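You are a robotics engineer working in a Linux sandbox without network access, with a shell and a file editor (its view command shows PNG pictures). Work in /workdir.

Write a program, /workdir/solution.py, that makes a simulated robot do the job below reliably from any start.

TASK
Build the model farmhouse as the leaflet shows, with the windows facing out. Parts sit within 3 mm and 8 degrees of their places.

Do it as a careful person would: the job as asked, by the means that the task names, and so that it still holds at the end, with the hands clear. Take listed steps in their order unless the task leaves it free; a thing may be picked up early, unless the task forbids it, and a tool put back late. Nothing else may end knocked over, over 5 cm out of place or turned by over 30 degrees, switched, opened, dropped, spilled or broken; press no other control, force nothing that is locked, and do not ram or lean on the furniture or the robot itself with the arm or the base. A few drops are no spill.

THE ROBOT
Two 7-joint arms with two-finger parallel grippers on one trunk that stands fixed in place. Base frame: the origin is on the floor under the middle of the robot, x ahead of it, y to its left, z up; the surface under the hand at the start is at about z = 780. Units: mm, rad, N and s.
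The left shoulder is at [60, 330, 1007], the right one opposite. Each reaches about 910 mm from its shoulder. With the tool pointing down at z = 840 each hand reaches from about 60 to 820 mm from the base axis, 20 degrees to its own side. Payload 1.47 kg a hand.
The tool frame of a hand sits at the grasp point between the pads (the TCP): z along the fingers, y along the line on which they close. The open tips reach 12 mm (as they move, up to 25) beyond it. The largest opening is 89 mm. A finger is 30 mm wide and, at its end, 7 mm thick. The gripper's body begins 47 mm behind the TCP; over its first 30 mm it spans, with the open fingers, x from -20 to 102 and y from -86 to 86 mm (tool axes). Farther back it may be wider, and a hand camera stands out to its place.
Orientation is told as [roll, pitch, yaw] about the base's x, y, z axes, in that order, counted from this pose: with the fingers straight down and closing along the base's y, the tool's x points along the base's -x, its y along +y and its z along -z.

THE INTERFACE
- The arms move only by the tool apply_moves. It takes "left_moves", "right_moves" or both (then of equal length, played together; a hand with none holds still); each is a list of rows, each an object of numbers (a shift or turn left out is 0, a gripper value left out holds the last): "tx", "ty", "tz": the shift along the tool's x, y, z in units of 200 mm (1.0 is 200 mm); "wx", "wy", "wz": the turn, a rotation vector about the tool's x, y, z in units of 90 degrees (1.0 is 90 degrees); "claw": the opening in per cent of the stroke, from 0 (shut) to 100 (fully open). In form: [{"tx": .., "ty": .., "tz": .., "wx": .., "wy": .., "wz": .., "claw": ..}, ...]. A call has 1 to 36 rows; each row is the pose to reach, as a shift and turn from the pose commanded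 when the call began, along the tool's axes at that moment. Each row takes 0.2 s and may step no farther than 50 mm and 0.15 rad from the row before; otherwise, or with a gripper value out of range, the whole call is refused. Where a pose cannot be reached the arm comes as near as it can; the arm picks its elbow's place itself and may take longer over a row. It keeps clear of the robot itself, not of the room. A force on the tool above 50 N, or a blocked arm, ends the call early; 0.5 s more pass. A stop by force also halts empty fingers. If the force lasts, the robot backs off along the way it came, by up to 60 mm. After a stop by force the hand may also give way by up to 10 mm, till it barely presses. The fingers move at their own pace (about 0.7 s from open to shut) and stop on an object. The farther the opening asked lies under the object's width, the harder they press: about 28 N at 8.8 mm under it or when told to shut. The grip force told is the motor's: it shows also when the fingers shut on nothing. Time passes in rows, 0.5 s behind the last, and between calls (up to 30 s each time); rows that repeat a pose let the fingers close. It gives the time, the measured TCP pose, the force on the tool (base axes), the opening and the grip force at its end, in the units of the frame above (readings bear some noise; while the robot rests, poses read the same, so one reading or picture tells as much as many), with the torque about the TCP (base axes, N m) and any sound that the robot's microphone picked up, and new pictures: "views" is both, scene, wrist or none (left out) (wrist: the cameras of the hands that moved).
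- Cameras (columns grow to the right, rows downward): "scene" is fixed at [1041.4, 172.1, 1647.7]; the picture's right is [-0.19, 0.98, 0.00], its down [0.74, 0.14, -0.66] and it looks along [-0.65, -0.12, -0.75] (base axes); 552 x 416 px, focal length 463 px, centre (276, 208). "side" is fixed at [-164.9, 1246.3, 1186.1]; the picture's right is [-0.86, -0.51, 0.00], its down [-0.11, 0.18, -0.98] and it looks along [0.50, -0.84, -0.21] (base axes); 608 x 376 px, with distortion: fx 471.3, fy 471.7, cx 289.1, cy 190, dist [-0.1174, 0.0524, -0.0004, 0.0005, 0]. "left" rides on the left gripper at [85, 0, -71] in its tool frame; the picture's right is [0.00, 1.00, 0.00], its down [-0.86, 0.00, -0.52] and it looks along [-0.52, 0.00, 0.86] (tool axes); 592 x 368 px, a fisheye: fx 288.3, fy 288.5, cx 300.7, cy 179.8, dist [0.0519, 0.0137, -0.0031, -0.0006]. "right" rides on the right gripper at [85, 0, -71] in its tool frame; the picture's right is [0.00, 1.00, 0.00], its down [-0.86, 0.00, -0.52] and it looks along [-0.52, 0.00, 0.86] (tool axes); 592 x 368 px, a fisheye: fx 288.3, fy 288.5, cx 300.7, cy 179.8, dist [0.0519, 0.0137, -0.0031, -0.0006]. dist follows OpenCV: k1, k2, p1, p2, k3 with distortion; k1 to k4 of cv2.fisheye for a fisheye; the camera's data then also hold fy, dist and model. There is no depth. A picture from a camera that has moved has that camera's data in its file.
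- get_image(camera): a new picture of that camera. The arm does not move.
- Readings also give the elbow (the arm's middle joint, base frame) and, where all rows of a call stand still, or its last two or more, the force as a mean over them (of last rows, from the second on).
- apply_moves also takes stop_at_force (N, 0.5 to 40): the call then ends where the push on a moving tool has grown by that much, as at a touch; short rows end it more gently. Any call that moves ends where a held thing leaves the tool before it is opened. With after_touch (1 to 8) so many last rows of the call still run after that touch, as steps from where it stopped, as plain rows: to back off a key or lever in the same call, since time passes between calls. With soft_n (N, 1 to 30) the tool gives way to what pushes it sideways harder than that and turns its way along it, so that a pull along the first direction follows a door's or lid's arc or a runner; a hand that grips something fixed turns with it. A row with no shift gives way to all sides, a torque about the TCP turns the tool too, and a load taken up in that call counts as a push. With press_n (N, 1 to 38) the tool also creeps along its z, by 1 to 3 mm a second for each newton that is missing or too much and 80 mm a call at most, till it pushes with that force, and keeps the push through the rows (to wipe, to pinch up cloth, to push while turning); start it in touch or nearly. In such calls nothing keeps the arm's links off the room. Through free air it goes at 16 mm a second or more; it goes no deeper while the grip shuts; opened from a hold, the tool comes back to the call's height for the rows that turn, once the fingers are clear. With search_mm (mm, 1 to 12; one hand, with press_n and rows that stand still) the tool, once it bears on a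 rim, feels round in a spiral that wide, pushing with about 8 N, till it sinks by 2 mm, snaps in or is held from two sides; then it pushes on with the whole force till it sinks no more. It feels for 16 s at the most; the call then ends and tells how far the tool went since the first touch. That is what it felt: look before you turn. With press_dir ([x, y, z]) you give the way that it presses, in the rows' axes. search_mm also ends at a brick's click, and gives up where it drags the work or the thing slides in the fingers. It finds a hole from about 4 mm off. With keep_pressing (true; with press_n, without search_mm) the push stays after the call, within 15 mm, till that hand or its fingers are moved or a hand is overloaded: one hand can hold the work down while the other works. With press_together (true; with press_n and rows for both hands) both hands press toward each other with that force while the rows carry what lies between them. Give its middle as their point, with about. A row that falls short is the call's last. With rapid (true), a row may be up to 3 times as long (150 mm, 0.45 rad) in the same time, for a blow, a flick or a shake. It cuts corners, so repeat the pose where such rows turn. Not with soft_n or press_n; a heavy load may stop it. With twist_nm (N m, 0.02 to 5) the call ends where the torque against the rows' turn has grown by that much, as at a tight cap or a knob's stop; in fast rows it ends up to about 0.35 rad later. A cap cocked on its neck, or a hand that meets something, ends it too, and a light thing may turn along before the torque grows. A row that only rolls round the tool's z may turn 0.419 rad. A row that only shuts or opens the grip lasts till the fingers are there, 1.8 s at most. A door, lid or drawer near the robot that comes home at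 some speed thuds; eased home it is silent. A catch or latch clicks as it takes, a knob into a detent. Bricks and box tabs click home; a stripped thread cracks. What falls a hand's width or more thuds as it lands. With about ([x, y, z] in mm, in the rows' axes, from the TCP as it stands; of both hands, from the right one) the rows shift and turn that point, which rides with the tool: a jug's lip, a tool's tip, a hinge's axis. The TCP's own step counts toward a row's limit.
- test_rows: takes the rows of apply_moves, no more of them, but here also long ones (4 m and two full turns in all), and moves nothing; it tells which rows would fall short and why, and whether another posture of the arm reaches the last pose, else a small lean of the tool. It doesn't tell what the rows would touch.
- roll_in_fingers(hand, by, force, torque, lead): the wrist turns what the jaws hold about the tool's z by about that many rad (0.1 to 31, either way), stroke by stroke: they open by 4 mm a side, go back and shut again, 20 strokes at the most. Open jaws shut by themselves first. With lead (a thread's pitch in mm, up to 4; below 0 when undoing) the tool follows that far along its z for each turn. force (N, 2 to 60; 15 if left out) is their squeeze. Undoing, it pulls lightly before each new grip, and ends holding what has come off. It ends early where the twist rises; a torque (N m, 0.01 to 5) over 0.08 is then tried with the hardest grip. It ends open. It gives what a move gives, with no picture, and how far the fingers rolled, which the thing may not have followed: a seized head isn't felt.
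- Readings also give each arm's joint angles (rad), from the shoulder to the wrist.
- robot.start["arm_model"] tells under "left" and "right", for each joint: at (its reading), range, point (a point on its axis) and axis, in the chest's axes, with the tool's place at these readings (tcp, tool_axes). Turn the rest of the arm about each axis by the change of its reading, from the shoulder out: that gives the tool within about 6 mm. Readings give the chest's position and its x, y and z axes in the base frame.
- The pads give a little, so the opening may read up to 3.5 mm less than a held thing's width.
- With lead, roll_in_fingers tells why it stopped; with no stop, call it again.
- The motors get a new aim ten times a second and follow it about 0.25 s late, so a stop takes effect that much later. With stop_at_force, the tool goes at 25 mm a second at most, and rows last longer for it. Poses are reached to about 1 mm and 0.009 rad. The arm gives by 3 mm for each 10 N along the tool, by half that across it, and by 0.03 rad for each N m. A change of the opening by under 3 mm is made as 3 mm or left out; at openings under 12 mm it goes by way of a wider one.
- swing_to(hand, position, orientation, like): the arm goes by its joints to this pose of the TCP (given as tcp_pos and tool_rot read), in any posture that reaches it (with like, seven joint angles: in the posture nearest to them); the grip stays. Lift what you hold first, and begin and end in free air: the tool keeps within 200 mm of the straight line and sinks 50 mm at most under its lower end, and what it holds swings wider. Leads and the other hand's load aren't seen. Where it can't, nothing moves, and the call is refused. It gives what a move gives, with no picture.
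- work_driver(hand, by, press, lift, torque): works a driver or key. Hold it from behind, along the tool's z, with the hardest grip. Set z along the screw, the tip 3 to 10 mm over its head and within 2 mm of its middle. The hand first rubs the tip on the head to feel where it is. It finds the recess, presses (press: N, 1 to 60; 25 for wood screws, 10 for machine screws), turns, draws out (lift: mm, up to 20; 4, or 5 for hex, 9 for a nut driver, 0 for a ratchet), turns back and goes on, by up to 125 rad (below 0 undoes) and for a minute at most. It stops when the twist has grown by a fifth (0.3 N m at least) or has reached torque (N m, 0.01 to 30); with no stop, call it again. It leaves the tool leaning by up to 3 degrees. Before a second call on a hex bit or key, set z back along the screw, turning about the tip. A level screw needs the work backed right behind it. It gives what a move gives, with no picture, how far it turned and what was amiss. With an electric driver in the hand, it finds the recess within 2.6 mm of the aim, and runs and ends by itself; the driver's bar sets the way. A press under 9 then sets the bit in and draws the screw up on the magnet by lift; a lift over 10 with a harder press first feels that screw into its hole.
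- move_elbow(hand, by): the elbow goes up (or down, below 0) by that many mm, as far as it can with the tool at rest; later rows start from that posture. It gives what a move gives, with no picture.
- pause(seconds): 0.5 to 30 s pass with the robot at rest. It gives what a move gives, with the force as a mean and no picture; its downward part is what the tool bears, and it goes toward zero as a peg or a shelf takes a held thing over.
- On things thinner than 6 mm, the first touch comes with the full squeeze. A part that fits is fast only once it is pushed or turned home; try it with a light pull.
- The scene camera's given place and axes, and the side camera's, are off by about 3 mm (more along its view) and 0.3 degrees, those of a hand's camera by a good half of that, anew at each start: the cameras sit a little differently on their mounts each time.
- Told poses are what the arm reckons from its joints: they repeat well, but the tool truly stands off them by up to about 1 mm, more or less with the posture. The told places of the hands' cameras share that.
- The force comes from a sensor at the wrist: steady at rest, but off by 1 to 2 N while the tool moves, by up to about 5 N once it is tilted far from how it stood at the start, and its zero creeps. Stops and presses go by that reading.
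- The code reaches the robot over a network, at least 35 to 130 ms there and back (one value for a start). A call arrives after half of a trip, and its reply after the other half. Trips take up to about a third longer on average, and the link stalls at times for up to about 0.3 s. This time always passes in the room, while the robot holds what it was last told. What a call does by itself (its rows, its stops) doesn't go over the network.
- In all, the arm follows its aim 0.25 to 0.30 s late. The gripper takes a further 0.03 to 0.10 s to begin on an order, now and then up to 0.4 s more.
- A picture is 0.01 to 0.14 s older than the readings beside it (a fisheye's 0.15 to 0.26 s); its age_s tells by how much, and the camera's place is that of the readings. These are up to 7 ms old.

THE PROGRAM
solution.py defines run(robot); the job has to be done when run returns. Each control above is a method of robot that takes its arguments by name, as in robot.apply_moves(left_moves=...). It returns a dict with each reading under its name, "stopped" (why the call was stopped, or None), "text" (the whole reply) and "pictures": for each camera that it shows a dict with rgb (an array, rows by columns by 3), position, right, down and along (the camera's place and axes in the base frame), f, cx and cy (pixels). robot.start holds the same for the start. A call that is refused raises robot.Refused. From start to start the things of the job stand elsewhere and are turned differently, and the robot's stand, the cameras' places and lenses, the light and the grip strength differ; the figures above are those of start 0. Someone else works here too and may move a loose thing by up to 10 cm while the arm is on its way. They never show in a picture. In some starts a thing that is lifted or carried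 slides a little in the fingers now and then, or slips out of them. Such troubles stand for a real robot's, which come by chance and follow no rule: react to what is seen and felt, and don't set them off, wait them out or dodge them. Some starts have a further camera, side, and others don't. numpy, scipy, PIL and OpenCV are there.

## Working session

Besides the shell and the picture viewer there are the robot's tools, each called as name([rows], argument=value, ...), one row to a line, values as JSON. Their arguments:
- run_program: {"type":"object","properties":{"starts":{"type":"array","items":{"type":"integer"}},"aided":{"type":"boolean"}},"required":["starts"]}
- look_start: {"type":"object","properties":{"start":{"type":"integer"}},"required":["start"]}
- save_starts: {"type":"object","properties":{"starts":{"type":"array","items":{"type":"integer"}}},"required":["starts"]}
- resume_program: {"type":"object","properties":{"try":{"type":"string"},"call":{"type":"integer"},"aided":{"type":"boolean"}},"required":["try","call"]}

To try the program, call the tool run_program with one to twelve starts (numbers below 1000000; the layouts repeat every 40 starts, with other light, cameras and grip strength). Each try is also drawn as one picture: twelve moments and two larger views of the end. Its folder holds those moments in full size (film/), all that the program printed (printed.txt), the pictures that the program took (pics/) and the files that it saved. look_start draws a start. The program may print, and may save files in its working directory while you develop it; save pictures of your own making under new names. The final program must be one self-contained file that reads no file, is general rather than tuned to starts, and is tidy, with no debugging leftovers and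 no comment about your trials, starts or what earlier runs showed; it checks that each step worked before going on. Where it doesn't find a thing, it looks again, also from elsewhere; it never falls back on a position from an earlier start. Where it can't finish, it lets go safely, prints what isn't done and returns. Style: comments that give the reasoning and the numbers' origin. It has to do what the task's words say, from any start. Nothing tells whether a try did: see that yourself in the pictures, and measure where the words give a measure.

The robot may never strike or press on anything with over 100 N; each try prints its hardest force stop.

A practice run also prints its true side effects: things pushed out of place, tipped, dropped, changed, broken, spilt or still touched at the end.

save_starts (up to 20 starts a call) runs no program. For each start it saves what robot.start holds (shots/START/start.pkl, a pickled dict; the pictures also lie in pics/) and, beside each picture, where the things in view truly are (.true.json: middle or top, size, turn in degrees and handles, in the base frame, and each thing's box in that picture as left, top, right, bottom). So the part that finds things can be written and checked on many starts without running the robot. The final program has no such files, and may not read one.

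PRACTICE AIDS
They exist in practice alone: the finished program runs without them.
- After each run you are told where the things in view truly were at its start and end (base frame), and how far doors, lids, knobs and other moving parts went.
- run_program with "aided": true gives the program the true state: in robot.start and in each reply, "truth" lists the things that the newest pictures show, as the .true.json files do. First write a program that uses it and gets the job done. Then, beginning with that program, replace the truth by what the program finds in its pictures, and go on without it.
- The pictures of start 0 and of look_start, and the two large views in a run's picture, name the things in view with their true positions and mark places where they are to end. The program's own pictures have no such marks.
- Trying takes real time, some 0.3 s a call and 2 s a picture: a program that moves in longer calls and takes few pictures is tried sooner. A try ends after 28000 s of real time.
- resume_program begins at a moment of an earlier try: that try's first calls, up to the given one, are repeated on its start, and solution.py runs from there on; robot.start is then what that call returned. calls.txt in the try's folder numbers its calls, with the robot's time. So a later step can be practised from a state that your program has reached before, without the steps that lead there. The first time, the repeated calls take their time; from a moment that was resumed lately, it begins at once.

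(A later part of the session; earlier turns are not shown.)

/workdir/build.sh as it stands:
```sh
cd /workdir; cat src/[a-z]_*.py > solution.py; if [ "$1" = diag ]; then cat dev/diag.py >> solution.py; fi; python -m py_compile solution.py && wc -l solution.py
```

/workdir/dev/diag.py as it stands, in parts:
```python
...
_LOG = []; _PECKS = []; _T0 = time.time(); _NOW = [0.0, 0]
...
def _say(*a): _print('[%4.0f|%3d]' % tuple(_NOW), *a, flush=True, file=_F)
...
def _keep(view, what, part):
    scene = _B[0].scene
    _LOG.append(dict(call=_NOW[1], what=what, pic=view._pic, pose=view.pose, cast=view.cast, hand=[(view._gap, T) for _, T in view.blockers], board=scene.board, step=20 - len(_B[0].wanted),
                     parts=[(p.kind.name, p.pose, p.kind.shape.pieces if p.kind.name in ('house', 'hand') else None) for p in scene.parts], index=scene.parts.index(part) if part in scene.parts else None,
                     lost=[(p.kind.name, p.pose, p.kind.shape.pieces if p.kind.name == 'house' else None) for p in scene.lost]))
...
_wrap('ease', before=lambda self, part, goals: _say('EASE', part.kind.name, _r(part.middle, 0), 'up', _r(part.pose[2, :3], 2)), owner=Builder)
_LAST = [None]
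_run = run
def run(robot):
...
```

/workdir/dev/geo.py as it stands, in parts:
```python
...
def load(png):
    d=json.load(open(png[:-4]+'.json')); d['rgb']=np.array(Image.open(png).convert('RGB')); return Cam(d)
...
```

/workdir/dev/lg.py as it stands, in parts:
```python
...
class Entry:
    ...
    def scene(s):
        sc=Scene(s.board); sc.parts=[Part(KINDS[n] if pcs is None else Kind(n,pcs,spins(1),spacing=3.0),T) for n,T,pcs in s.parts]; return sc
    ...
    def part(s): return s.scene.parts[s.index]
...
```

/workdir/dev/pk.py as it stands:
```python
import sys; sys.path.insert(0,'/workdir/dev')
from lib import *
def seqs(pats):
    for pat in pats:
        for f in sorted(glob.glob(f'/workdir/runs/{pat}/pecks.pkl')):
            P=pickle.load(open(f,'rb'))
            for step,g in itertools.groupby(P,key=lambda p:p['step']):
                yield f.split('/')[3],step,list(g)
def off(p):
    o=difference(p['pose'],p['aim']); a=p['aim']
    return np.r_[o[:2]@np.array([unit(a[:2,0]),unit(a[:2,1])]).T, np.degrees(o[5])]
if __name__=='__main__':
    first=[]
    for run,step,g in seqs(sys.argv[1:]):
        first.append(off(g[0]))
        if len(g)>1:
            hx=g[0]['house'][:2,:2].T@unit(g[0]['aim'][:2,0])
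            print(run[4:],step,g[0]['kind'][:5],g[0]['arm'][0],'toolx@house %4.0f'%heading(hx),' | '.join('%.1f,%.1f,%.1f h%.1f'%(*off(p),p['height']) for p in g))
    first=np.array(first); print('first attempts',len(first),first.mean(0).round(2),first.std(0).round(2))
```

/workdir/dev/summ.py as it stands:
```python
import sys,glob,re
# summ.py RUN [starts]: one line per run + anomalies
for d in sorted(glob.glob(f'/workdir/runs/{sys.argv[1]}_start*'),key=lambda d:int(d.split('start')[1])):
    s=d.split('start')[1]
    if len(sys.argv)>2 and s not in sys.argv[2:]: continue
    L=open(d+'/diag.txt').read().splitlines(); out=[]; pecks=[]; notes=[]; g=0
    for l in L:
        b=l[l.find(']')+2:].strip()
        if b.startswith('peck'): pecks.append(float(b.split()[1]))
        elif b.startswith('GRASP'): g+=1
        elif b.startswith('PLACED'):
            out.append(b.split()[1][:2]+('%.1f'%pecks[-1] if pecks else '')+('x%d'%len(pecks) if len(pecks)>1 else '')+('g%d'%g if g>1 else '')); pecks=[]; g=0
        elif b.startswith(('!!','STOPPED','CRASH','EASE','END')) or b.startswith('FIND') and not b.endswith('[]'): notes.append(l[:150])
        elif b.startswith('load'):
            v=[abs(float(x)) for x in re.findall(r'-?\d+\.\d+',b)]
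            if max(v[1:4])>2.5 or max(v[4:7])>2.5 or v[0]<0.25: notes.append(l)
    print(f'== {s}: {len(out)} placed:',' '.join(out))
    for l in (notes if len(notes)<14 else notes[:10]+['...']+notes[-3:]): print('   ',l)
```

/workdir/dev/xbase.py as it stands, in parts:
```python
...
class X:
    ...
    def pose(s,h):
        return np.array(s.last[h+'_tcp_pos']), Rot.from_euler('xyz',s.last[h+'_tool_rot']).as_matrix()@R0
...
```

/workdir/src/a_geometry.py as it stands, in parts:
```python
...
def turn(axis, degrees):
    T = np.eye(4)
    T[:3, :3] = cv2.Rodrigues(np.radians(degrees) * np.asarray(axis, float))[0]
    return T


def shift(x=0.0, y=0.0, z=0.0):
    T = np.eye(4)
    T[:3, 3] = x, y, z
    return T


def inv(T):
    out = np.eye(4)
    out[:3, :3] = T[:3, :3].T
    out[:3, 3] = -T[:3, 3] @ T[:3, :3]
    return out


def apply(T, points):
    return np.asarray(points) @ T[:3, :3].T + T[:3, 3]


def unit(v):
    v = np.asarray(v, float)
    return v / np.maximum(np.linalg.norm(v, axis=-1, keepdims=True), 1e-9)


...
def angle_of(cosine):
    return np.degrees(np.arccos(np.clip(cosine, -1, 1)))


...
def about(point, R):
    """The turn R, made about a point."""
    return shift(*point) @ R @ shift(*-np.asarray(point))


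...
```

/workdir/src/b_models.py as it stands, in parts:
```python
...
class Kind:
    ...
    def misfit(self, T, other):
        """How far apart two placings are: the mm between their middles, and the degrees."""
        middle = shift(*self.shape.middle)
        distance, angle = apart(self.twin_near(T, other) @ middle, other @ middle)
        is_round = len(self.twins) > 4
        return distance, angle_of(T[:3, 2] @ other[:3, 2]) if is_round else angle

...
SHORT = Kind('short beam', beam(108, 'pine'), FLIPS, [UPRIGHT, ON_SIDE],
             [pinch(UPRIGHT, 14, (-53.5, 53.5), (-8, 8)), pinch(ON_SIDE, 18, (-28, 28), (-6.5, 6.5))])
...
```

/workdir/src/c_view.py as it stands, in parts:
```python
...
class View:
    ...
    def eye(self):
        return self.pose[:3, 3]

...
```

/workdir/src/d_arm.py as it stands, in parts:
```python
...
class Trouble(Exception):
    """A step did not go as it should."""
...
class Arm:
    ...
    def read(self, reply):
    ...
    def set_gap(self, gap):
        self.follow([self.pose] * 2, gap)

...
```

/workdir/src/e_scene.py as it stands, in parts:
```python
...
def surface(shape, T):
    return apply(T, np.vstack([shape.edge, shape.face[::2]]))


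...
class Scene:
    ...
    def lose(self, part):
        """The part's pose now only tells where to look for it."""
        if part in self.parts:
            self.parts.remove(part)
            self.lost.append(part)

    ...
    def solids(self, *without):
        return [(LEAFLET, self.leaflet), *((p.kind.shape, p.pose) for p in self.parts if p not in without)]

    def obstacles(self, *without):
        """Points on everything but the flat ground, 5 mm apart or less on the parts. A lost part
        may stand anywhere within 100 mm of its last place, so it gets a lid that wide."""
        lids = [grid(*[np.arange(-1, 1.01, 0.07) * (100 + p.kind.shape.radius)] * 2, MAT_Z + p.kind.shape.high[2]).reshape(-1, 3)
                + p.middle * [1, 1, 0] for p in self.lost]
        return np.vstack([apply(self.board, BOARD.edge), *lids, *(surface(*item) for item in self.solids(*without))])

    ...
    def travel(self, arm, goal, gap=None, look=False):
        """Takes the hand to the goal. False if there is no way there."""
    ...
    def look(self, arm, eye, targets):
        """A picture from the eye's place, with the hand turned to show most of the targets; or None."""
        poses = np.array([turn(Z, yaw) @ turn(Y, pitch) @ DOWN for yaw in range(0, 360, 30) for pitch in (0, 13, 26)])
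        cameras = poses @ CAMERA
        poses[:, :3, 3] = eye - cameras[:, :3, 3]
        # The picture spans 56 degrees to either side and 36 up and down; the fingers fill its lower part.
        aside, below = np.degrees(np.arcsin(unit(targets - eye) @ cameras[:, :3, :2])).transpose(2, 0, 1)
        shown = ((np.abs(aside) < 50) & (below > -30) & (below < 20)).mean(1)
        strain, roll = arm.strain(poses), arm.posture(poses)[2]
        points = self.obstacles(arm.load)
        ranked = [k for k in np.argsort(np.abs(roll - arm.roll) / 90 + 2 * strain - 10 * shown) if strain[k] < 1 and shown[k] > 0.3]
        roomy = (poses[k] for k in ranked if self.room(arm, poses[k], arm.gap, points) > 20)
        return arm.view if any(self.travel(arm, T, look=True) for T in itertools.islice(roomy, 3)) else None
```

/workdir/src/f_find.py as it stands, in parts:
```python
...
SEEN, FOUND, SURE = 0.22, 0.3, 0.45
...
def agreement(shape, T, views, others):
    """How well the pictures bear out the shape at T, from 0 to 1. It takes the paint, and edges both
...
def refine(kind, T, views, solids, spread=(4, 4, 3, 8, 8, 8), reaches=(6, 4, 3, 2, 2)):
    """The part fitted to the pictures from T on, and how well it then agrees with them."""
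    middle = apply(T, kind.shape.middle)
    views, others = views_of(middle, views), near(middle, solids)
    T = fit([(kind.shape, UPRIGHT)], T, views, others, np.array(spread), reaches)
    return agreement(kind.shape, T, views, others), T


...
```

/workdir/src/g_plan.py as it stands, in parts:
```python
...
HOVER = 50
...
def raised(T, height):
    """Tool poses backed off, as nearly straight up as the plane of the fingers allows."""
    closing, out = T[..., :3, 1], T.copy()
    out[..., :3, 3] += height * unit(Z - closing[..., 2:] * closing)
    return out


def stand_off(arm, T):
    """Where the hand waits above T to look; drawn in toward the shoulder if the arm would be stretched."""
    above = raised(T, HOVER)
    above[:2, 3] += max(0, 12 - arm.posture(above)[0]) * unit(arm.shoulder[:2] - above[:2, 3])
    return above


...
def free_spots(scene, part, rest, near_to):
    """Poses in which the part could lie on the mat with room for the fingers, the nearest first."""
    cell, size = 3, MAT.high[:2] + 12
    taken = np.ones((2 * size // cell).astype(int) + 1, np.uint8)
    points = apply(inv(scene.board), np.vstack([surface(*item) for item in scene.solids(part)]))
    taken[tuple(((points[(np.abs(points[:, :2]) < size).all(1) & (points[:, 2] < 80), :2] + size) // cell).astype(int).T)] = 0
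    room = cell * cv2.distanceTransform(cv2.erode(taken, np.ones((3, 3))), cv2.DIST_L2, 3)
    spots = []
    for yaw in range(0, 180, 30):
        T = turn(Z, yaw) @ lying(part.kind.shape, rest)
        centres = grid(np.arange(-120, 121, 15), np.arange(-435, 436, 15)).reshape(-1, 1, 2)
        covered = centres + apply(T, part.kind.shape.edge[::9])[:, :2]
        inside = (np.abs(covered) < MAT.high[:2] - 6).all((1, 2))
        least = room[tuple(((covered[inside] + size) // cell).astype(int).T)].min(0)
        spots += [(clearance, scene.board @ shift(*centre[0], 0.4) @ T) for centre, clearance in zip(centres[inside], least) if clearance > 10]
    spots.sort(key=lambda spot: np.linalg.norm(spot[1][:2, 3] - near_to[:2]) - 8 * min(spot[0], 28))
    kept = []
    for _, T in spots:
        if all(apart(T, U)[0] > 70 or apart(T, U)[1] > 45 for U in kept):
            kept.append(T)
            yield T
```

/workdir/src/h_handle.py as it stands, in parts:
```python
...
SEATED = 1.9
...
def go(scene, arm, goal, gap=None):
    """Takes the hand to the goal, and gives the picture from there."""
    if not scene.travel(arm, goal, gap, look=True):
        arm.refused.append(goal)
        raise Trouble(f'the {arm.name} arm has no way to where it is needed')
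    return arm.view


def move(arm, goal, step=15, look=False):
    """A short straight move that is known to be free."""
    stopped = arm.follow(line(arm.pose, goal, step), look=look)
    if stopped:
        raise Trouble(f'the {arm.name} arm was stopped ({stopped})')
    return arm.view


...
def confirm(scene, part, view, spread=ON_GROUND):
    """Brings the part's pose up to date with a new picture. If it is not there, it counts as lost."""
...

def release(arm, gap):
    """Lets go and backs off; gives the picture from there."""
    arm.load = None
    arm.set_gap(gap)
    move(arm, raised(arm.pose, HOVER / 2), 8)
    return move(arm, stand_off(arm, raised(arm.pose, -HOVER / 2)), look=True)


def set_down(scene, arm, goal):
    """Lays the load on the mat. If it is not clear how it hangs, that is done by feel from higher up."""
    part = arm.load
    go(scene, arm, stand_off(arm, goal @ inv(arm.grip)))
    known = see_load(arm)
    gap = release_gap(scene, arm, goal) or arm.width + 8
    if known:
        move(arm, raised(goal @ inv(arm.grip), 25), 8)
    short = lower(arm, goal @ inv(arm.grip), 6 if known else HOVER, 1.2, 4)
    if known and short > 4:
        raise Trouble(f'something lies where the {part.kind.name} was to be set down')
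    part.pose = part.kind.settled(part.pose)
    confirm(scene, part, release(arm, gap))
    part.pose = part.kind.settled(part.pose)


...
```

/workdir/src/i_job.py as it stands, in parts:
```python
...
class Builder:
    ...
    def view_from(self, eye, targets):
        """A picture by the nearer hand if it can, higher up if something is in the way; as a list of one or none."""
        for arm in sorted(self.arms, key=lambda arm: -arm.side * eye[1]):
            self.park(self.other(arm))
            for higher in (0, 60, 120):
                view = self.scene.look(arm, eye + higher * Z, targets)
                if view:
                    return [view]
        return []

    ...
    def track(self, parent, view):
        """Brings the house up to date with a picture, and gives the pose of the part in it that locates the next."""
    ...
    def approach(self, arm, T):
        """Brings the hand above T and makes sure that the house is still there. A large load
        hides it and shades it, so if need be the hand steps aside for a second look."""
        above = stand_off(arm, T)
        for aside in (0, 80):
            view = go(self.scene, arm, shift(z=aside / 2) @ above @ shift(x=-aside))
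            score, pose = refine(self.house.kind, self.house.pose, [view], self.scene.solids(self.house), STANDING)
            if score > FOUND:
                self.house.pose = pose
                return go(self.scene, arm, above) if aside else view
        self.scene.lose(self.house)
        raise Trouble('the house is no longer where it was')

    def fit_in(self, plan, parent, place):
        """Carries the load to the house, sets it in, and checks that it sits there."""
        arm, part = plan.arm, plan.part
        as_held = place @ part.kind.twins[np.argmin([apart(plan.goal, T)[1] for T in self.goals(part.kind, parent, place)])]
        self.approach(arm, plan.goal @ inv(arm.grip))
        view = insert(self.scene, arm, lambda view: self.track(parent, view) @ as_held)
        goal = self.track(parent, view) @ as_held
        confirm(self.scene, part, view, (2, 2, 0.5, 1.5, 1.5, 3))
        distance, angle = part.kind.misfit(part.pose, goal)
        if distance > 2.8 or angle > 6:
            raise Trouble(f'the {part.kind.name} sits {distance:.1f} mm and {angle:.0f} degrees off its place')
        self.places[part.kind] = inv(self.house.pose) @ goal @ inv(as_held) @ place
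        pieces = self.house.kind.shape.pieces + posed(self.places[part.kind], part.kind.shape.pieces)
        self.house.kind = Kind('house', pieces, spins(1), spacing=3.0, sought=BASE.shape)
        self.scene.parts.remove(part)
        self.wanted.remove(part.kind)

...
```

View /tmp/a.png

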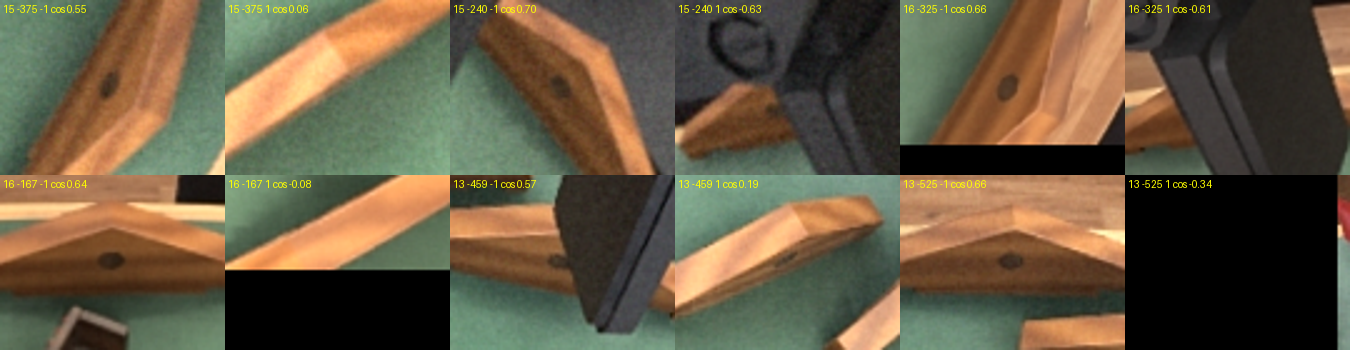

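```bash
cd /workdir && cat > dev/ed.py <<'E'
def sub(path, old, new, count=1):
    path='/workdir/'+path
    s=open(path).read(); assert s.count(old)>=1, (path, old[:70]); open(path,'w').write(s.replace(old,new,count))
E
python - <<'E'
import sys; sys.path.insert(0,'dev')
from ed import sub
sub('src/e_scene.py', '''    def obstacles(self, *without):
        """Points on everything but the flat ground, 5 mm apart or less on the parts. A lost part
        may stand anywhere within 100 mm of its last place, so it gets a lid that wide."""''','''    def obstacles(self, *without):
        """Points on everything but the flat ground, 5 mm apart or less on the parts. A lost part
        may stand anywhere within 100 mm of its last place, so it gets a lid that wide."""''')
sub('src/e_scene.py', '''        return arm.view if any(self.travel(arm, T, look=True) for T in itertools.islice(roomy, 3)) else None
''','''        if not any(self.travel(arm, T, look=True) for T in itertools.islice(roomy, 3)):
            return None
        arm.view.blockers += [(arm.load.kind.shape, arm.load.pose)] if arm.load else []
        return arm.view
''')
sub('src/g_plan.py', '''    points = apply(inv(scene.board), np.vstack([surface(*item) for item in scene.solids(part)]))
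    taken[tuple(((points[(np.abs(points[:, :2]) < size).all(1) & (points[:, 2] < 80), :2] + size) // cell).astype(int).T)] = 0
''','''    points = apply(inv(scene.board), scene.obstacles(part))
    taken[tuple(((points[(np.abs(points[:, :2]) < size).all(1) & (points[:, 2] > 1), :2] + size) // cell).astype(int).T)] = 0
''')
sub('src/i_job.py', '''        """A picture by the nearer hand if it can, higher up if something is in the way; as a list of one or none."""
        for arm in sorted(self.arms, key=lambda arm: -arm.side * eye[1]):''','''        """A picture by an empty hand and the nearer one if it can, higher up if something is in the way; as a list of one or none."""
        for arm in sorted(self.arms, key=lambda arm: (bool(arm.load), -arm.side * eye[1])):''')
sub('src/i_job.py', '''        for aside in (0, 80):
            view = go(self.scene, arm, shift(z=aside / 2) @ above @ shift(x=-aside))
            score, pose''','''        for aside in (0, -140 * arm.side):
            view = go(self.scene, arm, shift(0, -aside, abs(aside) / 3) @ above)
            score, pose''')
sub('src/i_job.py', '''        view = insert(self.scene, arm, lambda view: self.track(parent, view) @ as_held)
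        goal = self.track(parent, view) @ as_held
        confirm(self.scene, part, view, (2, 2, 0.5, 1.5, 1.5, 3))
        distance, angle = part.kind.misfit(part.pose, goal)
        if distance > 2.8 or angle > 6:
            raise Trouble(f'the {part.kind.name} sits {distance:.1f} mm and {angle:.0f} degrees off its place')
        self.places[part.kind] = inv(self.house.pose) @ goal @ inv(as_held) @ place
''','''        insert(self.scene, arm, lambda view: self.track(parent, view) @ as_held)
        view = self.side_view(arm, part)
        located = self.track(parent, view)
        check_seat(self.scene, part, located @ as_held, view)
        self.places[part.kind] = inv(self.house.pose) @ located @ place
''')
sub('src/i_job.py', '''    def fit_in(self, plan, parent, place):''','''    def side_view(self, arm, part):
        """A picture across the part's length and from about 45 degrees, where an end that stands too high shows."""
        size = part.kind.shape.high - part.kind.shape.low
        across = part.pose[:3, np.argmin(size[:2])] if size[:2].max() > 40 else unit((arm.view_point - part.middle) * [1, 1, 0])
        ways = sorted((across, -across), key=lambda way: way @ (self.house.middle - part.middle + 150 * X))
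        for (out, up), way in itertools.product(((125, 125), (95, 150)), ways):
            view = self.scene.look(arm, part.middle + out * way + up * Z, apply(part.pose, part.kind.shape.corners))
            if view:
                return view
        return arm.look()

    def fit_in(self, plan, parent, place):''')
sub('src/i_job.py', "unit((arm.view_point - part.middle) * [1, 1, 0])", "unit(arm.pose[:3, 0] * [1, 1, 0])")
sub('src/h_handle.py', '''    """Lets go and backs off; gives the picture from there."""
    arm.load = None
    arm.set_gap(gap)
    move(arm, raised(arm.pose, HOVER / 2), 8)
    return move(arm, stand_off(arm, raised(arm.pose, -HOVER / 2)), look=True)
''','''    """Lets go and backs off."""
    arm.load = None
    arm.set_gap(gap)
    move(arm, raised(arm.pose, HOVER / 2), 8)
    move(arm, stand_off(arm, raised(arm.pose, -HOVER / 2)))
''')
sub('src/h_handle.py', "    confirm(scene, part, release(arm, gap))\n", "    release(arm, gap)\n    confirm(scene, part, arm.look())\n")
open('src/h_handle.py','a').write('''

def check_seat(scene, part, goal, view):
    """Makes sure that no corner of the part is 3 mm from where it belongs. The play allows it 1 mm
    sideways, so the fit is told that anything more is rather a matter of height."""
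    shape = part.kind.shape
    angle = np.degrees(0.7 / shape.radius)
    fits = [refine(part.kind, T, [view], scene.solids(part), (0.7, 0.7, 2, 3 * angle, 3 * angle, angle))
            for T in (goal, part.pose, shift(z=3) @ goal)]
    score, T = max(fits, key=first)
    if score < SEEN:
        scene.lose(part)
        raise Trouble(f'the {part.kind.name} is not in its place')
    part.pose, off = T, np.linalg.norm(apply(T, shape.corners) - apply(goal, shape.corners), axis=1).max()
    if off > 3:
        raise Trouble(f'the {part.kind.name} sits up to {off:.1f} mm off its place')
''')
sub('dev/diag.py', "_LAST = [None]\n", '''_cs = check_seat
def check_seat(scene, part, goal, view):
    _keep(view, 'seat', part); _LOG[-1]['goal'] = goal
    try: _cs(scene, part, goal, view)
    finally:
        c = part.kind.shape.corners; d = apply(part.pose, c) - apply(goal, c)
        _say('  seat', part.kind.name, '%.2f' % agreement(part.kind.shape, part.pose, [view], scene.solids(part)), 'max %.1f z %.1f..%.1f' % (np.linalg.norm(d, axis=1).max(), d[:, 2].min(), d[:, 2].max()), 'slant %.0f' % angle_of(unit(view.eye - part.middle)[2]))
import os
_START = int(os.getcwd().split('start')[-1]) if 'start' in os.getcwd() else -1
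_say('cwd', os.getcwd())
_FORCED = {2, 5, 6, 9, 11, 12, 14} if _START in (19, 20) else set()
_ins2 = insert
def insert(scene, arm, locate):
    global SEATED
    step = 20 - len(_B[0].wanted)
    if step not in _FORCED: return _ins2(scene, arm, locate)
    _FORCED.remove(step); keep = SEATED; SEATED = 8; _say('!! FORCED CATCH')
    end = 36 if arm.load.kind is SHORT else 46
    try: return _ins2(scene, arm, lambda view: locate(view) @ about([end * (-1) ** step, 0, 0], turn(Z, 1.6)))
    finally: SEATED = keep
_LAST = [None]
''')
sub('dev/summ.py', "        elif b.startswith('load'):", "        elif b.startswith('seat'):\n            v=b.split(); m=float(v[v.index('max')+1]); seats.append(m)\n            if m>2.3: notes.append(l)\n        elif b.startswith('load'):")
sub('dev/summ.py', "notes=[]; g=0", "notes=[]; g=0; seats=[]")
sub('dev/summ.py', "len(notes)<14 else notes[:10]", "len(notes)<int(__import__('os').environ.get('N',14)) else notes[:10]")
E
bash build.sh diag
```

```text
1869 solution.py
```

run_program(starts=[19,20,1,2])

```text
start 19: the program ran to its end; ended at 1806 s after 1240 calls; force stops 0; side effects: none; picture: runs/015_start19/film.png
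truly, at the start (base frame, mm): farmhouse base middle [545.0, -80.0, 817.0], turned -91.0 degrees; model balcony middle [407.0, -144.0, 800.0], turned -120.0 degrees; model water trough middle [530.0, -282.0, 798.0], turned -173.0 degrees; long beam middle [460.0, 356.0, 798.0], turned -1.0 degrees; long beam middle [459.0, 315.0, 798.0], turned -1.0 degrees; short beam middle [458.0, 192.0, 798.0], turned -1.0 degrees; short beam middle [458.0, 151.0, 798.0], turned -1.0 degrees; window beam middle [560.0, 324.0, 798.0], turned 76.0 degrees; window beam middle [567.0, 140.0, 798.0], turned -91.0 degrees; short beam middle [648.0, 237.0, 798.0], turned 19.0 degrees; short beam middle [457.0, 69.0, 798.0], turned -1.0 degrees; long beam middle [459.0, 274.0, 798.0], turned -1.0 degrees; long beam middle [458.0, 233.0, 798.0], turned -1.0 degrees; short beam middle [656.0, 345.0, 798.0], turned -17.0 degrees; short beam middle [616.0, 140.0, 798.0], turned -91.0 degrees; model gable middle [405.0, -454.0, 809.0], turned -91.0 degrees
truly, at the end (base frame, mm): farmhouse base middle [543.0, -80.0, 817.0], turned -90.0 degrees; model balcony middle [499.0, -79.0, 848.0], turned -90.0 degrees; model water trough middle [504.0, -159.0, 805.0], turned -90.0 degrees; long beam middle [518.0, -81.0, 881.0], turned -90.0 degrees; long beam middle [521.0, -80.0, 846.0], turned -90.0 degrees; short beam middle [556.0, -126.0, 855.0], turned 0.0 degrees; short beam middle [555.0, -127.0, 873.0], turned 0.0 degrees; window beam middle [592.0, -81.0, 864.0], turned 90.0 degrees; window beam middle [519.0, -80.0, 864.0], turned -90.0 degrees; short beam middle [555.0, -35.0, 873.0], turned 0.0 degrees; short beam middle [556.0, -34.0, 855.0], turned 0.0 degrees; long beam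 middle [590.0, -81.0, 881.0], turned 90.0 degrees; long beam middle [593.0, -80.0, 846.0], turned -90.0 degrees; short beam middle [554.0, -36.0, 890.0], turned 0.0 degrees; short beam middle [553.0, -127.0, 890.0], turned 180.0 degrees; model gable middle [438.0, 42.0, 809.0], turned 59.0 degrees
[81] the long beam sits up to 6.1 mm off its place
[149] the short beam sits up to 5.2 mm off its place
[183] the window beam sits up to 5.4 mm off its place
[185] the window beam lies 1 mm and 11 degrees from where it was
[259] the short beam sits up to 5.3 mm off its place
[308] the long beam sits up to 5.2 mm off its place
[348] the short beam sits up to 6.1 mm off its place
[402] the gable is not in its place
[529] the gable catches on the way into its place
[599] the gable catches on the way into its place
[669] the gable catches on the way into its place
[739] the gable catches on the way into its place
[809] the gable catches on the way into its place
[879] the gable catches on the way into its place
[949] the gable catches on the way into its place
[1019] the gable catches on the way into its place
[1089] the gable catches on the way into its place
[1159] the gable catches on the way into its place
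[1229] the gable catches on the way into its place
[1230] Not done: the gable could not be set in. Still to be set in: gable, gable, roof, turret, chimney, spire.

start 20: the program ran to its end; ended at 892 s after 471 calls; force stops 0; side effects: none; picture: runs/015_start20/film.png
truly, at the start (base frame, mm): farmhouse base middle [393.0, -148.0, 817.0], turned -90.0 degrees; model balcony middle [303.0, -324.0, 800.0], turned 73.0 degrees; model water trough middle [279.0, -184.0, 798.0], turned -98.0 degrees; long beam middle [301.0, 286.0, 798.0], turned 0.0 degrees; long beam middle [301.0, 245.0, 798.0], turned 0.0 degrees; short beam middle [402.0, 295.0, 798.0], turned 105.0 degrees; short beam middle [304.0, 101.0, 798.0], turned 155.0 degrees; window beam middle [442.0, 192.0, 798.0], turned 7.0 degrees; window beam middle [412.0, 72.0, 798.0], turned -90.0 degrees; short beam middle [273.0, 24.0, 798.0], turned 6.0 degrees; short beam middle [283.0, -93.0, 798.0], turned 100.0 degrees; long beam middle [301.0, 204.0, 798.0], turned 0.0 degrees; long beam middle [302.0, 163.0, 798.0], turned 0.0 degrees; short beam middle [502.0, 266.0, 798.0], turned -26.0 degrees; short beam middle [460.0, 72.0, 798.0], turned -90.0 degrees; model gable middle [297.0, -469.0, 809.0], turned -110.0 degrees
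truly, at the end (base frame, mm): farmhouse base middle [392.0, -148.0, 817.0], turned -89.0 degrees; model balcony middle [348.0, -148.0, 848.0], turned -89.0 degrees; model water trough middle [355.0, -228.0, 805.0], turned -89.0 degrees; long beam middle [371.0, -147.0, 881.0], turned -89.0 degrees; long beam middle [442.0, -147.0, 846.0], turned -89.0 degrees; short beam middle [406.0, -101.0, 855.0], turned -179.0 degrees; window beam middle [443.0, -146.0, 864.0], turned 91.0 degrees; window beam middle [370.0, -147.0, 864.0], turned -89.0 degrees; short beam middle [407.0, -193.0, 855.0], turned 1.0 degrees; short beam middle [408.0, -193.0, 890.0], turned 1.0 degrees; long beam middle [443.0, -146.0, 881.0], turned -89.0 degrees; long beam middle [370.0, -148.0, 846.0], turned -89.0 degrees; short beam middle [406.0, -100.0, 873.0], turned 1.0 degrees; short beam middle [408.0, -192.0, 873.0], turned -179.0 degrees; model gable middle [442.0, -147.0, 911.0], turned -89.0 degrees; model gable middle [371.0, -148.0, 911.0], turned 91.0 degrees
[78] the long beam sits up to 6.3 mm off its place
[160] the short beam sits up to 4.1 mm off its place
[162] the short beam lies 1 mm and 8 degrees from where it was
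[251] the short beam sits up to 3.6 mm off its place
[253] the short beam lies 0 mm and 7 degrees from where it was
[434] the left arm has no way to where it is needed

start 1: the program ran to its end; ended at 881 s after 481 calls; force stops 0; side effects: none; picture: runs/015_start1/film.png
truly, at the start (base frame, mm): farmhouse base middle [447.0, -143.0, 817.0], turned -90.0 degrees; model balcony middle [435.0, -332.0, 800.0], turned 111.0 degrees; model water trough middle [295.0, -74.0, 798.0], turned 148.0 degrees; long beam middle [358.0, 292.0, 798.0], turned 0.0 degrees; long beam middle [358.0, 251.0, 798.0], turned 0.0 degrees; short beam middle [358.0, 128.0, 798.0], turned 0.0 degrees; short beam middle [358.0, 87.0, 798.0], turned 0.0 degrees; window beam middle [467.0, 242.0, 798.0], turned -90.0 degrees; window beam middle [451.0, 93.0, 798.0], turned -98.0 degrees; short beam middle [358.0, 46.0, 798.0], turned 0.0 degrees; short beam middle [358.0, 5.0, 798.0], turned 0.0 degrees; long beam middle [572.0, 293.0, 787.0], turned -84.0 degrees; long beam middle [358.0, 169.0, 798.0], turned 0.0 degrees; short beam middle [558.0, 172.0, 798.0], turned 173.0 degrees; short beam middle [518.0, 29.0, 798.0], turned -72.0 degrees; model gable middle [311.0, -518.0, 809.0], turned -90.0 degrees
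truly, at the end (base frame, mm): farmhouse base middle [447.0, -142.0, 817.0], turned -90.0 degrees; model balcony middle [403.0, -143.0, 848.0], turned -90.0 degrees; model water trough middle [410.0, -223.0, 805.0], turned 90.0 degrees; long beam middle [425.0, -143.0, 882.0], turned 90.0 degrees; long beam middle [425.0, -143.0, 846.0], turned -90.0 degrees; short beam middle [358.0, 128.0, 798.0], turned 0.0 degrees; short beam middle [461.0, -189.0, 873.0], turned 0.0 degrees; window beam middle [498.0, -143.0, 864.0], turned 90.0 degrees; window beam middle [424.0, -142.0, 864.0], turned -90.0 degrees; short beam middle [461.0, -96.0, 855.0], turned 0.0 degrees; short beam middle [461.0, -189.0, 855.0], turned 0.0 degrees; long beam middle [353.0, -9.0, 796.0], turned -150.0 degrees; long beam middle [497.0, -143.0, 846.0], turned -90.0 degrees; short beam middle [558.0, 171.0, 798.0], turned 173.0 degrees; short beam middle [461.0, -97.0, 873.0], turned 0.0 degrees; model gable middle [311.0, -518.0, 809.0], turned -90.0 degrees
[162] the window beam is no longer where it was
[283] the long beam catches on the way into its place
[479] Not done: the long beam could not be set in. Still to be set in: long beam, short beam, short beam, gable, gable, roof, turret, chimney, spire.

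start 2: the program ran to its end; ended at 905 s after 465 calls; force stops 0; side effects: none; picture: runs/015_start2/film.png
truly, at the start (base frame, mm): farmhouse base middle [451.0, -100.0, 817.0], turned -90.0 degrees; model balcony middle [287.0, -271.0, 800.0], turned 87.0 degrees; model water trough middle [309.0, -189.0, 798.0], turned -150.0 degrees; long beam middle [362.0, 335.0, 798.0], turned 0.0 degrees; long beam middle [362.0, 294.0, 798.0], turned 0.0 degrees; short beam middle [362.0, 171.0, 798.0], turned 0.0 degrees; short beam middle [362.0, 130.0, 798.0], turned 0.0 degrees; window beam middle [471.0, 285.0, 798.0], turned -90.0 degrees; window beam middle [471.0, 103.0, 798.0], turned 91.0 degrees; short beam middle [362.0, 89.0, 798.0], turned 0.0 degrees; short beam middle [362.0, 48.0, 798.0], turned 0.0 degrees; long beam middle [362.0, 253.0, 798.0], turned 0.0 degrees; long beam middle [362.0, 212.0, 798.0], turned 0.0 degrees; short beam middle [552.0, 268.0, 798.0], turned -70.0 degrees; short beam middle [520.0, 120.0, 798.0], turned -90.0 degrees; model gable middle [315.0, -475.0, 809.0], turned -90.0 degrees
truly, at the end (base frame, mm): farmhouse base middle [451.0, -100.0, 817.0], turned -90.0 degrees; model balcony middle [407.0, -100.0, 848.0], turned -90.0 degrees; model water trough middle [412.0, -180.0, 805.0], turned -90.0 degrees; long beam middle [429.0, -100.0, 881.0], turned -90.0 degrees; long beam middle [501.0, -100.0, 881.0], turned 90.0 degrees; short beam middle [465.0, -54.0, 890.0], turned 0.0 degrees; short beam middle [465.0, -146.0, 890.0], turned 0.0 degrees; window beam middle [428.0, -100.0, 864.0], turned -90.0 degrees; window beam middle [501.0, -100.0, 864.0], turned 90.0 degrees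; short beam middle [465.0, -53.0, 855.0], turned 0.0 degrees; short beam middle [465.0, -145.0, 855.0], turned 0.0 degrees; long beam middle [501.0, -99.0, 846.0], turned -90.0 degrees; long beam middle [429.0, -99.0, 846.0], turned 90.0 degrees; short beam middle [465.0, -146.0, 873.0], turned 180.0 degrees; short beam middle [464.0, -54.0, 873.0], turned -180.0 degrees; model gable middle [429.0, -101.0, 911.0], turned -90.0 degrees
[301] the fingers missed the gable
[463] Not done: the gable could not be set in. Still to be set in: gable, roof, turret, chimney, spire.
```

```bash
cd /workdir && python dev/summ.py 015 1 2 | cut -c1-170; N=40 python dev/summ.py 015 20 | cut -c1-130; grep -h " seat " runs/015_start{1,2,19,20}/diag.txt | awk '{for(i=1;i<=NF;i++) if($i=="max") printf "%s ", $(i+1)}'; echo
```

```text
== 1: 11 placed: tr-0.3 ba0.2 lo0.0 lo1.9x3 sh0.5x10 sh-0.3x2 wi0.2x3 wi0.3g2 sh-0.6 sh0.4 lo0.6x49g2
    [ 325|162] !! the window beam is no longer where it was
    [ 560|283] !! the long beam catches on the way into its place
    [ 606|309] EASE long beam 572 293 786 up 0.00 1.00 -0.00
    [ 635|325] EASE long beam 355 -8 798 up -0.00 1.00 0.00
    [ 657|339] EASE long beam 354 -9 799 up -0.00 1.00 0.00
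    [ 679|353] EASE long beam 354 -9 800 up -0.00 1.00 0.00
    [ 701|367] EASE long beam 354 -9 799 up -0.00 1.00 0.00
    [ 723|381] EASE long beam 354 -9 799 up -0.00 1.00 0.00
    [ 745|395] EASE long beam 354 -9 799 up -0.00 1.00 0.00
    [ 767|409] EASE long beam 354 -9 798 up -0.00 1.00 0.00
    ...
    [ 856|465] EASE long beam 354 -9 799 up -0.00 1.00 0.00
    [ 878|479] !! Not done: the long beam could not be set in. Still to be set in: long beam, short beam, short beam, gable, gable, roof, turret, chimney,
    [ 881|481] END real 1155 cpu 74
== 2: 15 placed: tr-0.4x4 ba0.9 lo0.3x8 lo-0.1x3 sh0.6x3 sh-0.2 wi1.1x3 wi1.1 sh-0.8 sh0.0 lo0.4 lo-0.3 sh-0.1 sh-0.1 ga0.7x2
    [ 612|295] EASE gable 399 -588 788 up 0.00 1.00 -0.00
    [ 624|300]   STOPPED stopped in row 1 (right hand): the held thing left the tool; the commanded pose is now the measured one
    [ 625|301] !! the fingers missed the gable
    [ 642|309] EASE gable 401 -583 787 up -0.00 1.00 -0.00
    [ 672|323] EASE gable 449 108 797 up 0.00 1.00 -0.00
    [ 695|337] EASE gable 450 108 797 up -0.00 1.00 -0.00
    [ 718|351] EASE gable 450 108 797 up -0.00 1.00 -0.00
    [ 741|365] EASE gable 449 108 797 up -0.00 1.00 -0.00
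    [ 764|379] EASE gable 449 107 797 up -0.00 1.00 -0.00
    [ 786|393] EASE gable 448 108 797 up -0.00 1.00 -0.00
    ...
    [ 878|449] EASE gable 449 108 797 up -0.00 1.00 -0.00
    [ 900|463] !! Not done: the gable could not be set in. Still to be set in: gable, roof, turret, chimney, spire.
    [ 905|465] END real 1023 cpu 84
== 20: 20 placed: tr-0.3 ba0.9 lo0.8x2g2 lo-0.5x10 sh0.2 sh0.2x2g3 wi3.7 wi0.6x2 sh-0.3 sh0.7x4g3 lo1.0 lo4.4 sh3.3 sh0.6 ga5.3 ga
    [ 149| 70] !! FORCED CATCH
    [ 161| 78]   seat long beam 0.51 max 6.3 z -0.1..4.6 slant 45
    [ 161| 78] !! the long beam sits up to 6.3 mm off its place
    [ 297|152] !! FORCED CATCH
    [ 309|160]   seat short beam 0.48 max 4.1 z -0.8..3.6 slant 44
    [ 309|160] !! the short beam sits up to 4.1 mm off its place
    [ 314|162] !! the short beam lies 1 mm and 8 degrees from where it was
    [ 327|170]   load 0.57 -0.6 0.0 0.1 / 0.0 2.6 -0.2 gap 13.9
    [ 355|186] !! FORCED CATCH
    [ 424|227]   load 0.24 -0.3 0.1 1.8 / -0.0 -1.1 0.0 gap 13.9
    [ 455|243] !! FORCED CATCH
    [ 467|251]   seat short beam 0.40 max 3.6 z -0.6..3.2 slant 43
    [ 467|251] !! the short beam sits up to 3.6 mm off its place
    [ 477|253] !! the short beam lies 0 mm and 7 degrees from where it was
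    [ 563|297] !! FORCED CATCH
    [ 576|305]   seat long beam 0.28 max 2.5 z 0.0..1.4 slant 44
    [ 592|313] !! FORCED CATCH
    [ 654|345] !! FORCED CATCH
    [ 654|345]   load 0.54 1.3 0.1 5.9 / 0.0 1.5 -0.1 gap 13.9
    [ 783|408]   seat roof 0.61 max 2.8 z -2.7..0.0 slant 45
    [ 820|434] !! the left arm has no way to where it is needed
    [ 892|471] END real 1058 cpu 78
1.3 0.9 1.0 1.1 1.6 0.7 1.2 0.7 0.7 1.2 0.9 1.6 1.7 1.1 0.9 1.3 0.9 1.2 0.8 0.9 1.1 1.2 0.3 1.7 1.1 0.8 1.4 1.5 6.1 1.0 0.8 0.5 5.2 1.0 5.4 0.9 1.1 0.4 5.3 0.5 0.6 5.2 0.7 6.1 0.6 0.9 5.0 1.2 1.7 6.3 0.8 0.6 1.0 4.1 1.0 1.3 0.5 0.6 3.6 1.2 0.9 2.5 1.3 1.8 1.5 0.9 2.8 0.8 1.2 2.1 
```

```bash
cd /workdir && grep -n -A26 "HANDOVER" runs/015_start1/diag.txt | head -34 | cut -c5-150; echo; grep -n -A22 "HANDOVER" runs/015_start2/diag.txt | head -26 | cut -c5-150
```

```text
[ 606|309] HANDOVER? long beam
[ 611|311] GRASP left long beam at 572 293 786 cost 1.1 gap 26 tilt 0/0 lean 0 tip -0 -3 0 -> 354 -8 797 real 857
[ 614|313]   confirm long beam 0.59 -0.1 0.5 1.0 / -0.0 0.4 0.1
[ 619|315]   lower 2.2 off 1.0 -0.5 0.0 / -0.2 -0.3 0.1 F 0.4 -0.4 -0.2 stopped in row 14
[ 626|319]   load 0.49 0.9 0.0 -0.7 / 0.0 1.2 0.2 gap 17.6
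[ 630|321]   lower 1.2 off 0.7 0.2 -0.0 / 0.2 0.2 -0.0 F 0.0 -0.5 -0.4 stopped in row 11
[ 635|325]   confirm long beam 0.59 0.1 -0.0 0.1 / 0.7 -1.1 0.1
[ 635|325] EASE long beam 355 -8 798 up -0.00 1.00 0.00
[ 635|325] HANDOVER? long beam
[ 635|325] GRASP left long beam at 355 -8 798 cost 0.2 gap 26 tilt 0/0 lean 0 tip -0 -6 0 -> 354 -8 797 real 885
[ 638|327]   confirm long beam 0.57 0.0 0.2 -0.0 / 0.9 -1.1 0.0
[ 643|329]   lower 0.7 off 0.0 0.6 0.0 / -0.1 0.1 0.0 F 0.0 -0.4 -0.3 -
[ 647|333]   load 0.48 0.0 0.0 0.5 / 0.1 1.2 0.2 gap 17.6
[ 652|335]   lower 2.2 off 0.1 -0.6 -0.0 / 0.0 0.3 0.1 F -0.1 -0.5 0.0 stopped in row 11
[ 657|339]   confirm long beam 0.56 -0.1 -0.2 -0.3 / 0.9 -1.5 0.1
[ 657|339] EASE long beam 354 -9 799 up -0.00 1.00 0.00
[ 657|339] HANDOVER? long beam
[ 657|339] GRASP left long beam at 354 -9 799 cost 0.2 gap 26 tilt 0/0 lean 0 tip -0 -6 0 -> 354 -8 797 real 910
[ 660|341]   confirm long beam 0.59 0.0 0.1 -0.3 / 0.8 -1.3 0.0
[ 665|343]   lower -0.1 off 0.0 -0.3 0.0 / 0.2 -0.1 -0.4 F 0.1 -0.4 -0.2 -
[ 670|347]   load 0.47 -0.0 0.0 0.5 / 0.0 1.2 0.3 gap 17.6
[ 674|349]   lower 2.7 off 0.1 -0.9 -0.0 / 0.0 0.2 -0.2 F 0.0 -0.9 -0.2 stopped in row 10
[ 679|353]   confirm long beam 0.48 0.0 0.0 0.2 / 0.5 -0.4 0.3
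[ 679|353] EASE long beam 354 -9 800 up -0.00 1.00 0.00
[ 679|353] HANDOVER? long beam
[ 679|353] GRASP left long beam at 354 -9 800 cost 0.2 gap 26 tilt 0/0 lean 0 tip -0 -6 0 -> 354 -8 797 real 935
[ 682|355]   confirm long beam 0.53 0.1 0.0 -0.6 / 0.6 -1.1 -0.1
[ 687|357]   lower -0.5 off -0.5 0.2 0.0 / 0.1 0.4 -0.4 F -0.1 -0.7 -0.2 -
[ 692|361]   load 0.47 -0.0 0.0 1.2 / 0.0 1.6 0.2 gap 17.6
[ 696|363]   lower 2.7 off 0.4 -0.6 -0.0 / -0.2 0.1 -0.1 F -0.4 -0.7 -0.1 stopped in row 10
[ 701|367]   confirm long beam 0.57 -0.3 -0.2 -0.7 / 0.9 -1.0 0.0
[ 701|367] EASE long beam 354 -9 799 up -0.00 1.00 0.00
[ 701|367] HANDOVER? long beam
[ 701|367] GRASP left long beam at 354 -9 799 cost 0.2 gap 26 tilt 0/0 lean 0 tip -0 -6 0 -> 354 -8 797 real 957

[ 612|295] HANDOVER? gable
[ 612|295] GRASP right gable at 399 -588 788 cost 1.9 gap 48 tilt 0/0 lean 0 tip 0 3 20 -> 429 108 796 real 717
[ 618|297]   confirm gable 0.56 1.1 0.8 -0.3 / -1.2 -0.1 -0.2
[ 622|299]   lower 0.5 off -0.7 0.3 0.0 / -0.1 -0.0 -0.1 F -0.1 -0.5 -0.3 -
[ 624|300]   STOPPED stopped in row 1 (right hand): the held thing left the tool; the commanded pose is now the measured one
[ 625|301] !! the fingers missed the gable
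[ 642|309] FIND 3 views; missing []
[ 642|309] EASE gable 401 -583 787 up -0.00 1.00 -0.00
[ 642|309] HANDOVER? gable
[ 642|309] GRASP right gable at 401 -583 787 cost 1.9 gap 48 tilt 0/0 lean 0 tip 0 3 20 -> 429 108 796 real 743
[ 647|311]   confirm gable 0.59 0.4 -0.1 0.1 / -0.6 0.1 0.2
[ 651|313]   lower 0.0 off 0.4 0.4 0.0 / -0.1 -0.1 -0.3 F 0.0 -0.3 -0.5 -
[ 661|317]   load 0.50 -0.7 0.1 -0.3 / -0.1 0.1 0.4 gap 40.5
[ 666|319]   lower 0.9 off 0.2 0.1 -0.0 / 0.2 -0.3 -0.3 F 0.0 -0.2 -0.1 stopped in row 12
[ 672|323]   confirm gable 0.65 -0.1 -0.1 -0.1 / -0.1 -0.1 -0.1
[ 672|323] EASE gable 449 108 797 up 0.00 1.00 -0.00
[ 672|323] HANDOVER? gable
[ 672|323] GRASP right gable at 449 108 797 cost 0.1 gap 48 tilt 0/0 lean 0 tip -0 -6 20 -> 429 108 796 real 774
[ 675|325]   confirm gable 0.68 0.0 0.2 0.0 / 0.1 -0.3 -0.3
[ 680|327]   lower 0.3 off -0.2 -0.0 0.0 / -0.1 0.3 -0.4 F 0.1 -0.1 -0.6 -
[ 685|331]   load 0.46 -0.1 0.1 -0.1 / -0.2 0.4 -0.4 gap 40.5
[ 690|333]   lower 1.0 off 0.7 0.4 -0.0 / -0.1 -0.2 0.0 F 0.0 -0.4 -0.1 stopped in row 12
[ 695|337]   confirm gable 0.67 -0.1 -0.1 -0.0 / 0.2 -0.3 0.1
[ 695|337] EASE gable 450 108 797 up -0.00 1.00 -0.00
[ 695|337] HANDOVER? gable
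[ 695|337] GRASP right gable at 450 108 797 cost 0.1 gap 48 tilt 0/0 lean 0 tip -0 -6 20 -> 429 108 796 real 799
```

```bash
cd /workdir && python dev/pk.py '015_start1' '015_start2' | cut -c1-330; grep -B9 -A3 "peck" runs/015_start1/diag.txt | grep -v peck | sed -n '/ 4[4-9][0-9]|/p;/ 5[0-9][0-9]|/p' | cut -c1-140 | head -30
```

```text
start1 3 long  r toolx@house -180 0.2,-0.1,0.2 h4.9 | 0.6,0.2,-0.4 h5.2 | 0.7,-0.9,0.2 h1.9
start1 4 short r toolx@house   90 0.4,-0.1,0.0 h3.1 | -0.7,-0.9,0.0 h3.8 | -0.4,1.0,0.0 h3.2 | 0.2,-0.2,-0.5 h3.3 | 0.3,-0.5,0.0 h2.8 | -0.2,0.8,0.0 h3.0 | -1.0,-1.5,0.0 h4.3 | 0.8,1.4,0.0 h3.1 | 0.5,-0.8,0.0 h3.8 | 0.2,0.1,0.1 h0.5
start1 5 short r toolx@house   90 0.4,-0.6,-0.0 h2.4 | -0.3,0.4,-0.0 h-0.3
start1 6 windo r toolx@house -180 0.5,-0.1,-0.2 h2.8 | 0.5,0.1,-0.2 h2.7 | 0.5,-1.0,0.3 h0.2
start1 10 long  r toolx@house  180 -0.4,0.5,-0.0 h3.0 | 0.9,-0.2,-0.1 h2.7 | 0.6,-0.9,-0.1 h3.0 | -0.1,0.4,-0.2 h3.8 | -1.0,0.2,0.4 h2.5 | 1.2,-0.9,-0.0 h2.9 | 0.4,0.7,-0.1 h3.9 | -0.6,-0.5,-0.1 h6.1 | -1.1,1.0,-0.2 h6.2 | -0.3,0.5,0.3 h2.8 | 1.1,-0.6,-0.2 h2.7 | -0.7,-0.8,-0.1 h3.6 | 0.6,1.0,0.4 h2.6 | -1.4,-0.1,-0.1 h3.1 | 0.8
start2 0 troug l toolx@house   -0 -0.0,-0.4,-0.3 h2.9 | 0.5,0.1,0.3 h2.9 | 0.1,-0.8,-0.3 h2.7 | 0.3,0.7,0.3 h-0.4
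start2 2 long  r toolx@house  180 0.2,0.6,0.0 h3.2 | -0.5,-0.8,0.0 h3.2 | -0.7,1.3,0.1 h3.9 | 0.1,0.0,-0.3 h2.0 | 1.3,-1.0,0.1 h3.6 | -1.1,1.1,0.1 h3.6 | -0.8,-0.6,-0.3 h2.3 | 0.7,0.2,0.2 h0.3
start2 3 long  r toolx@house  180 0.3,0.0,-0.3 h3.7 | 0.7,-0.1,0.2 h3.4 | 0.3,-1.0,-0.2 h-0.1
start2 4 short r toolx@house   90 0.2,-0.2,0.2 h3.0 | -0.4,0.3,0.2 h3.5 | -0.3,0.7,-0.3 h0.6
start2 6 windo l toolx@house    0 1.3,0.3,0.5 h3.6 | -1.4,0.1,-0.0 h3.9 | -0.1,0.8,-0.0 h1.1
start2 14 gable r toolx@house   -0 0.6,-0.6,-0.1 h3.0 | 1.3,0.3,-0.1 h0.7
first attempts 26 [ 0.15 -0.03 -0.  ] [0.45 0.36 0.19]
[ 443|226]   lower -0.7 off 0.1 0.2 0.0 / 0.1 -0.2 -0.0 F 0.1 0.1 -0.6 -
[ 449|230]   load 0.34 0.1 0.2 0.5 / 0.0 -0.9 -0.2 gap 14.0
[ 449|230]   track 0.45 -0.1 -0.0 -0.1 / -0.0 0.1 -0.0
[ 452|231]   load 0.36 -0.1 -0.0 0.3 / 0.1 -0.1 0.0 gap 14.0
[ 452|231]   track 0.47 0.0 -0.9 -0.2 / -0.1 0.1 -0.2
[ 475|242]   load 0.36 -0.1 -0.1 0.0 / 0.1 -0.1 0.0 gap 14.0
[ 475|242]   track 0.50 -0.0 -0.2 0.0 / 0.1 0.0 0.0
[ 506|257]   load 0.38 0.0 0.0 -0.0 / 0.0 -0.0 -0.0 gap 14.0
[ 506|257]   track 0.48 0.2 0.2 -0.1 / 0.4 -0.1 -0.1
[ 560|283] !! the long beam catches on the way into its place
[ 567|286]   load 0.40 -0.1 -0.1 0.3 / 0.0 -0.2 0.1 gap 14.0
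[ 572|288]   lower 1.7 off -0.3 -0.0 -0.0 / 0.1 0.3 0.2 F 0.3 0.2 -0.1 stopped in row 11
[ 577|292]   confirm long beam 0.60 0.8 -0.1 -2.1 / -0.0 -0.3 -0.1
[ 577|292] GRASP right long beam at 429 7 798 cost 0.4 gap 22 tilt 0/0 lean 0 tip 0 0 -7 -> 425 -142 881 real 819
[ 579|294]   confirm long beam 0.63 -0.2 0.1 -0.3 / -0.0 -0.4 0.1
[ 583|296]   lower 0.8 off -0.2 0.9 0.0 / -0.1 0.2 -0.0 F 0.1 0.5 -1.0 -
[ 590|300]   load 0.50 -0.3 -0.0 0.3 / 0.0 0.3 0.0 gap 14.0
[ 590|300]   track 0.48 0.0 -0.0 0.0 / -0.0 -0.0 -0.0
[ 592|301]   load 0.50 0.2 0.1 -0.3 / 0.0 0.1 0.0 gap 14.0
[ 592|301]   track 0.50 0.1 0.1 -0.5 / 0.0 0.0 -0.0
```

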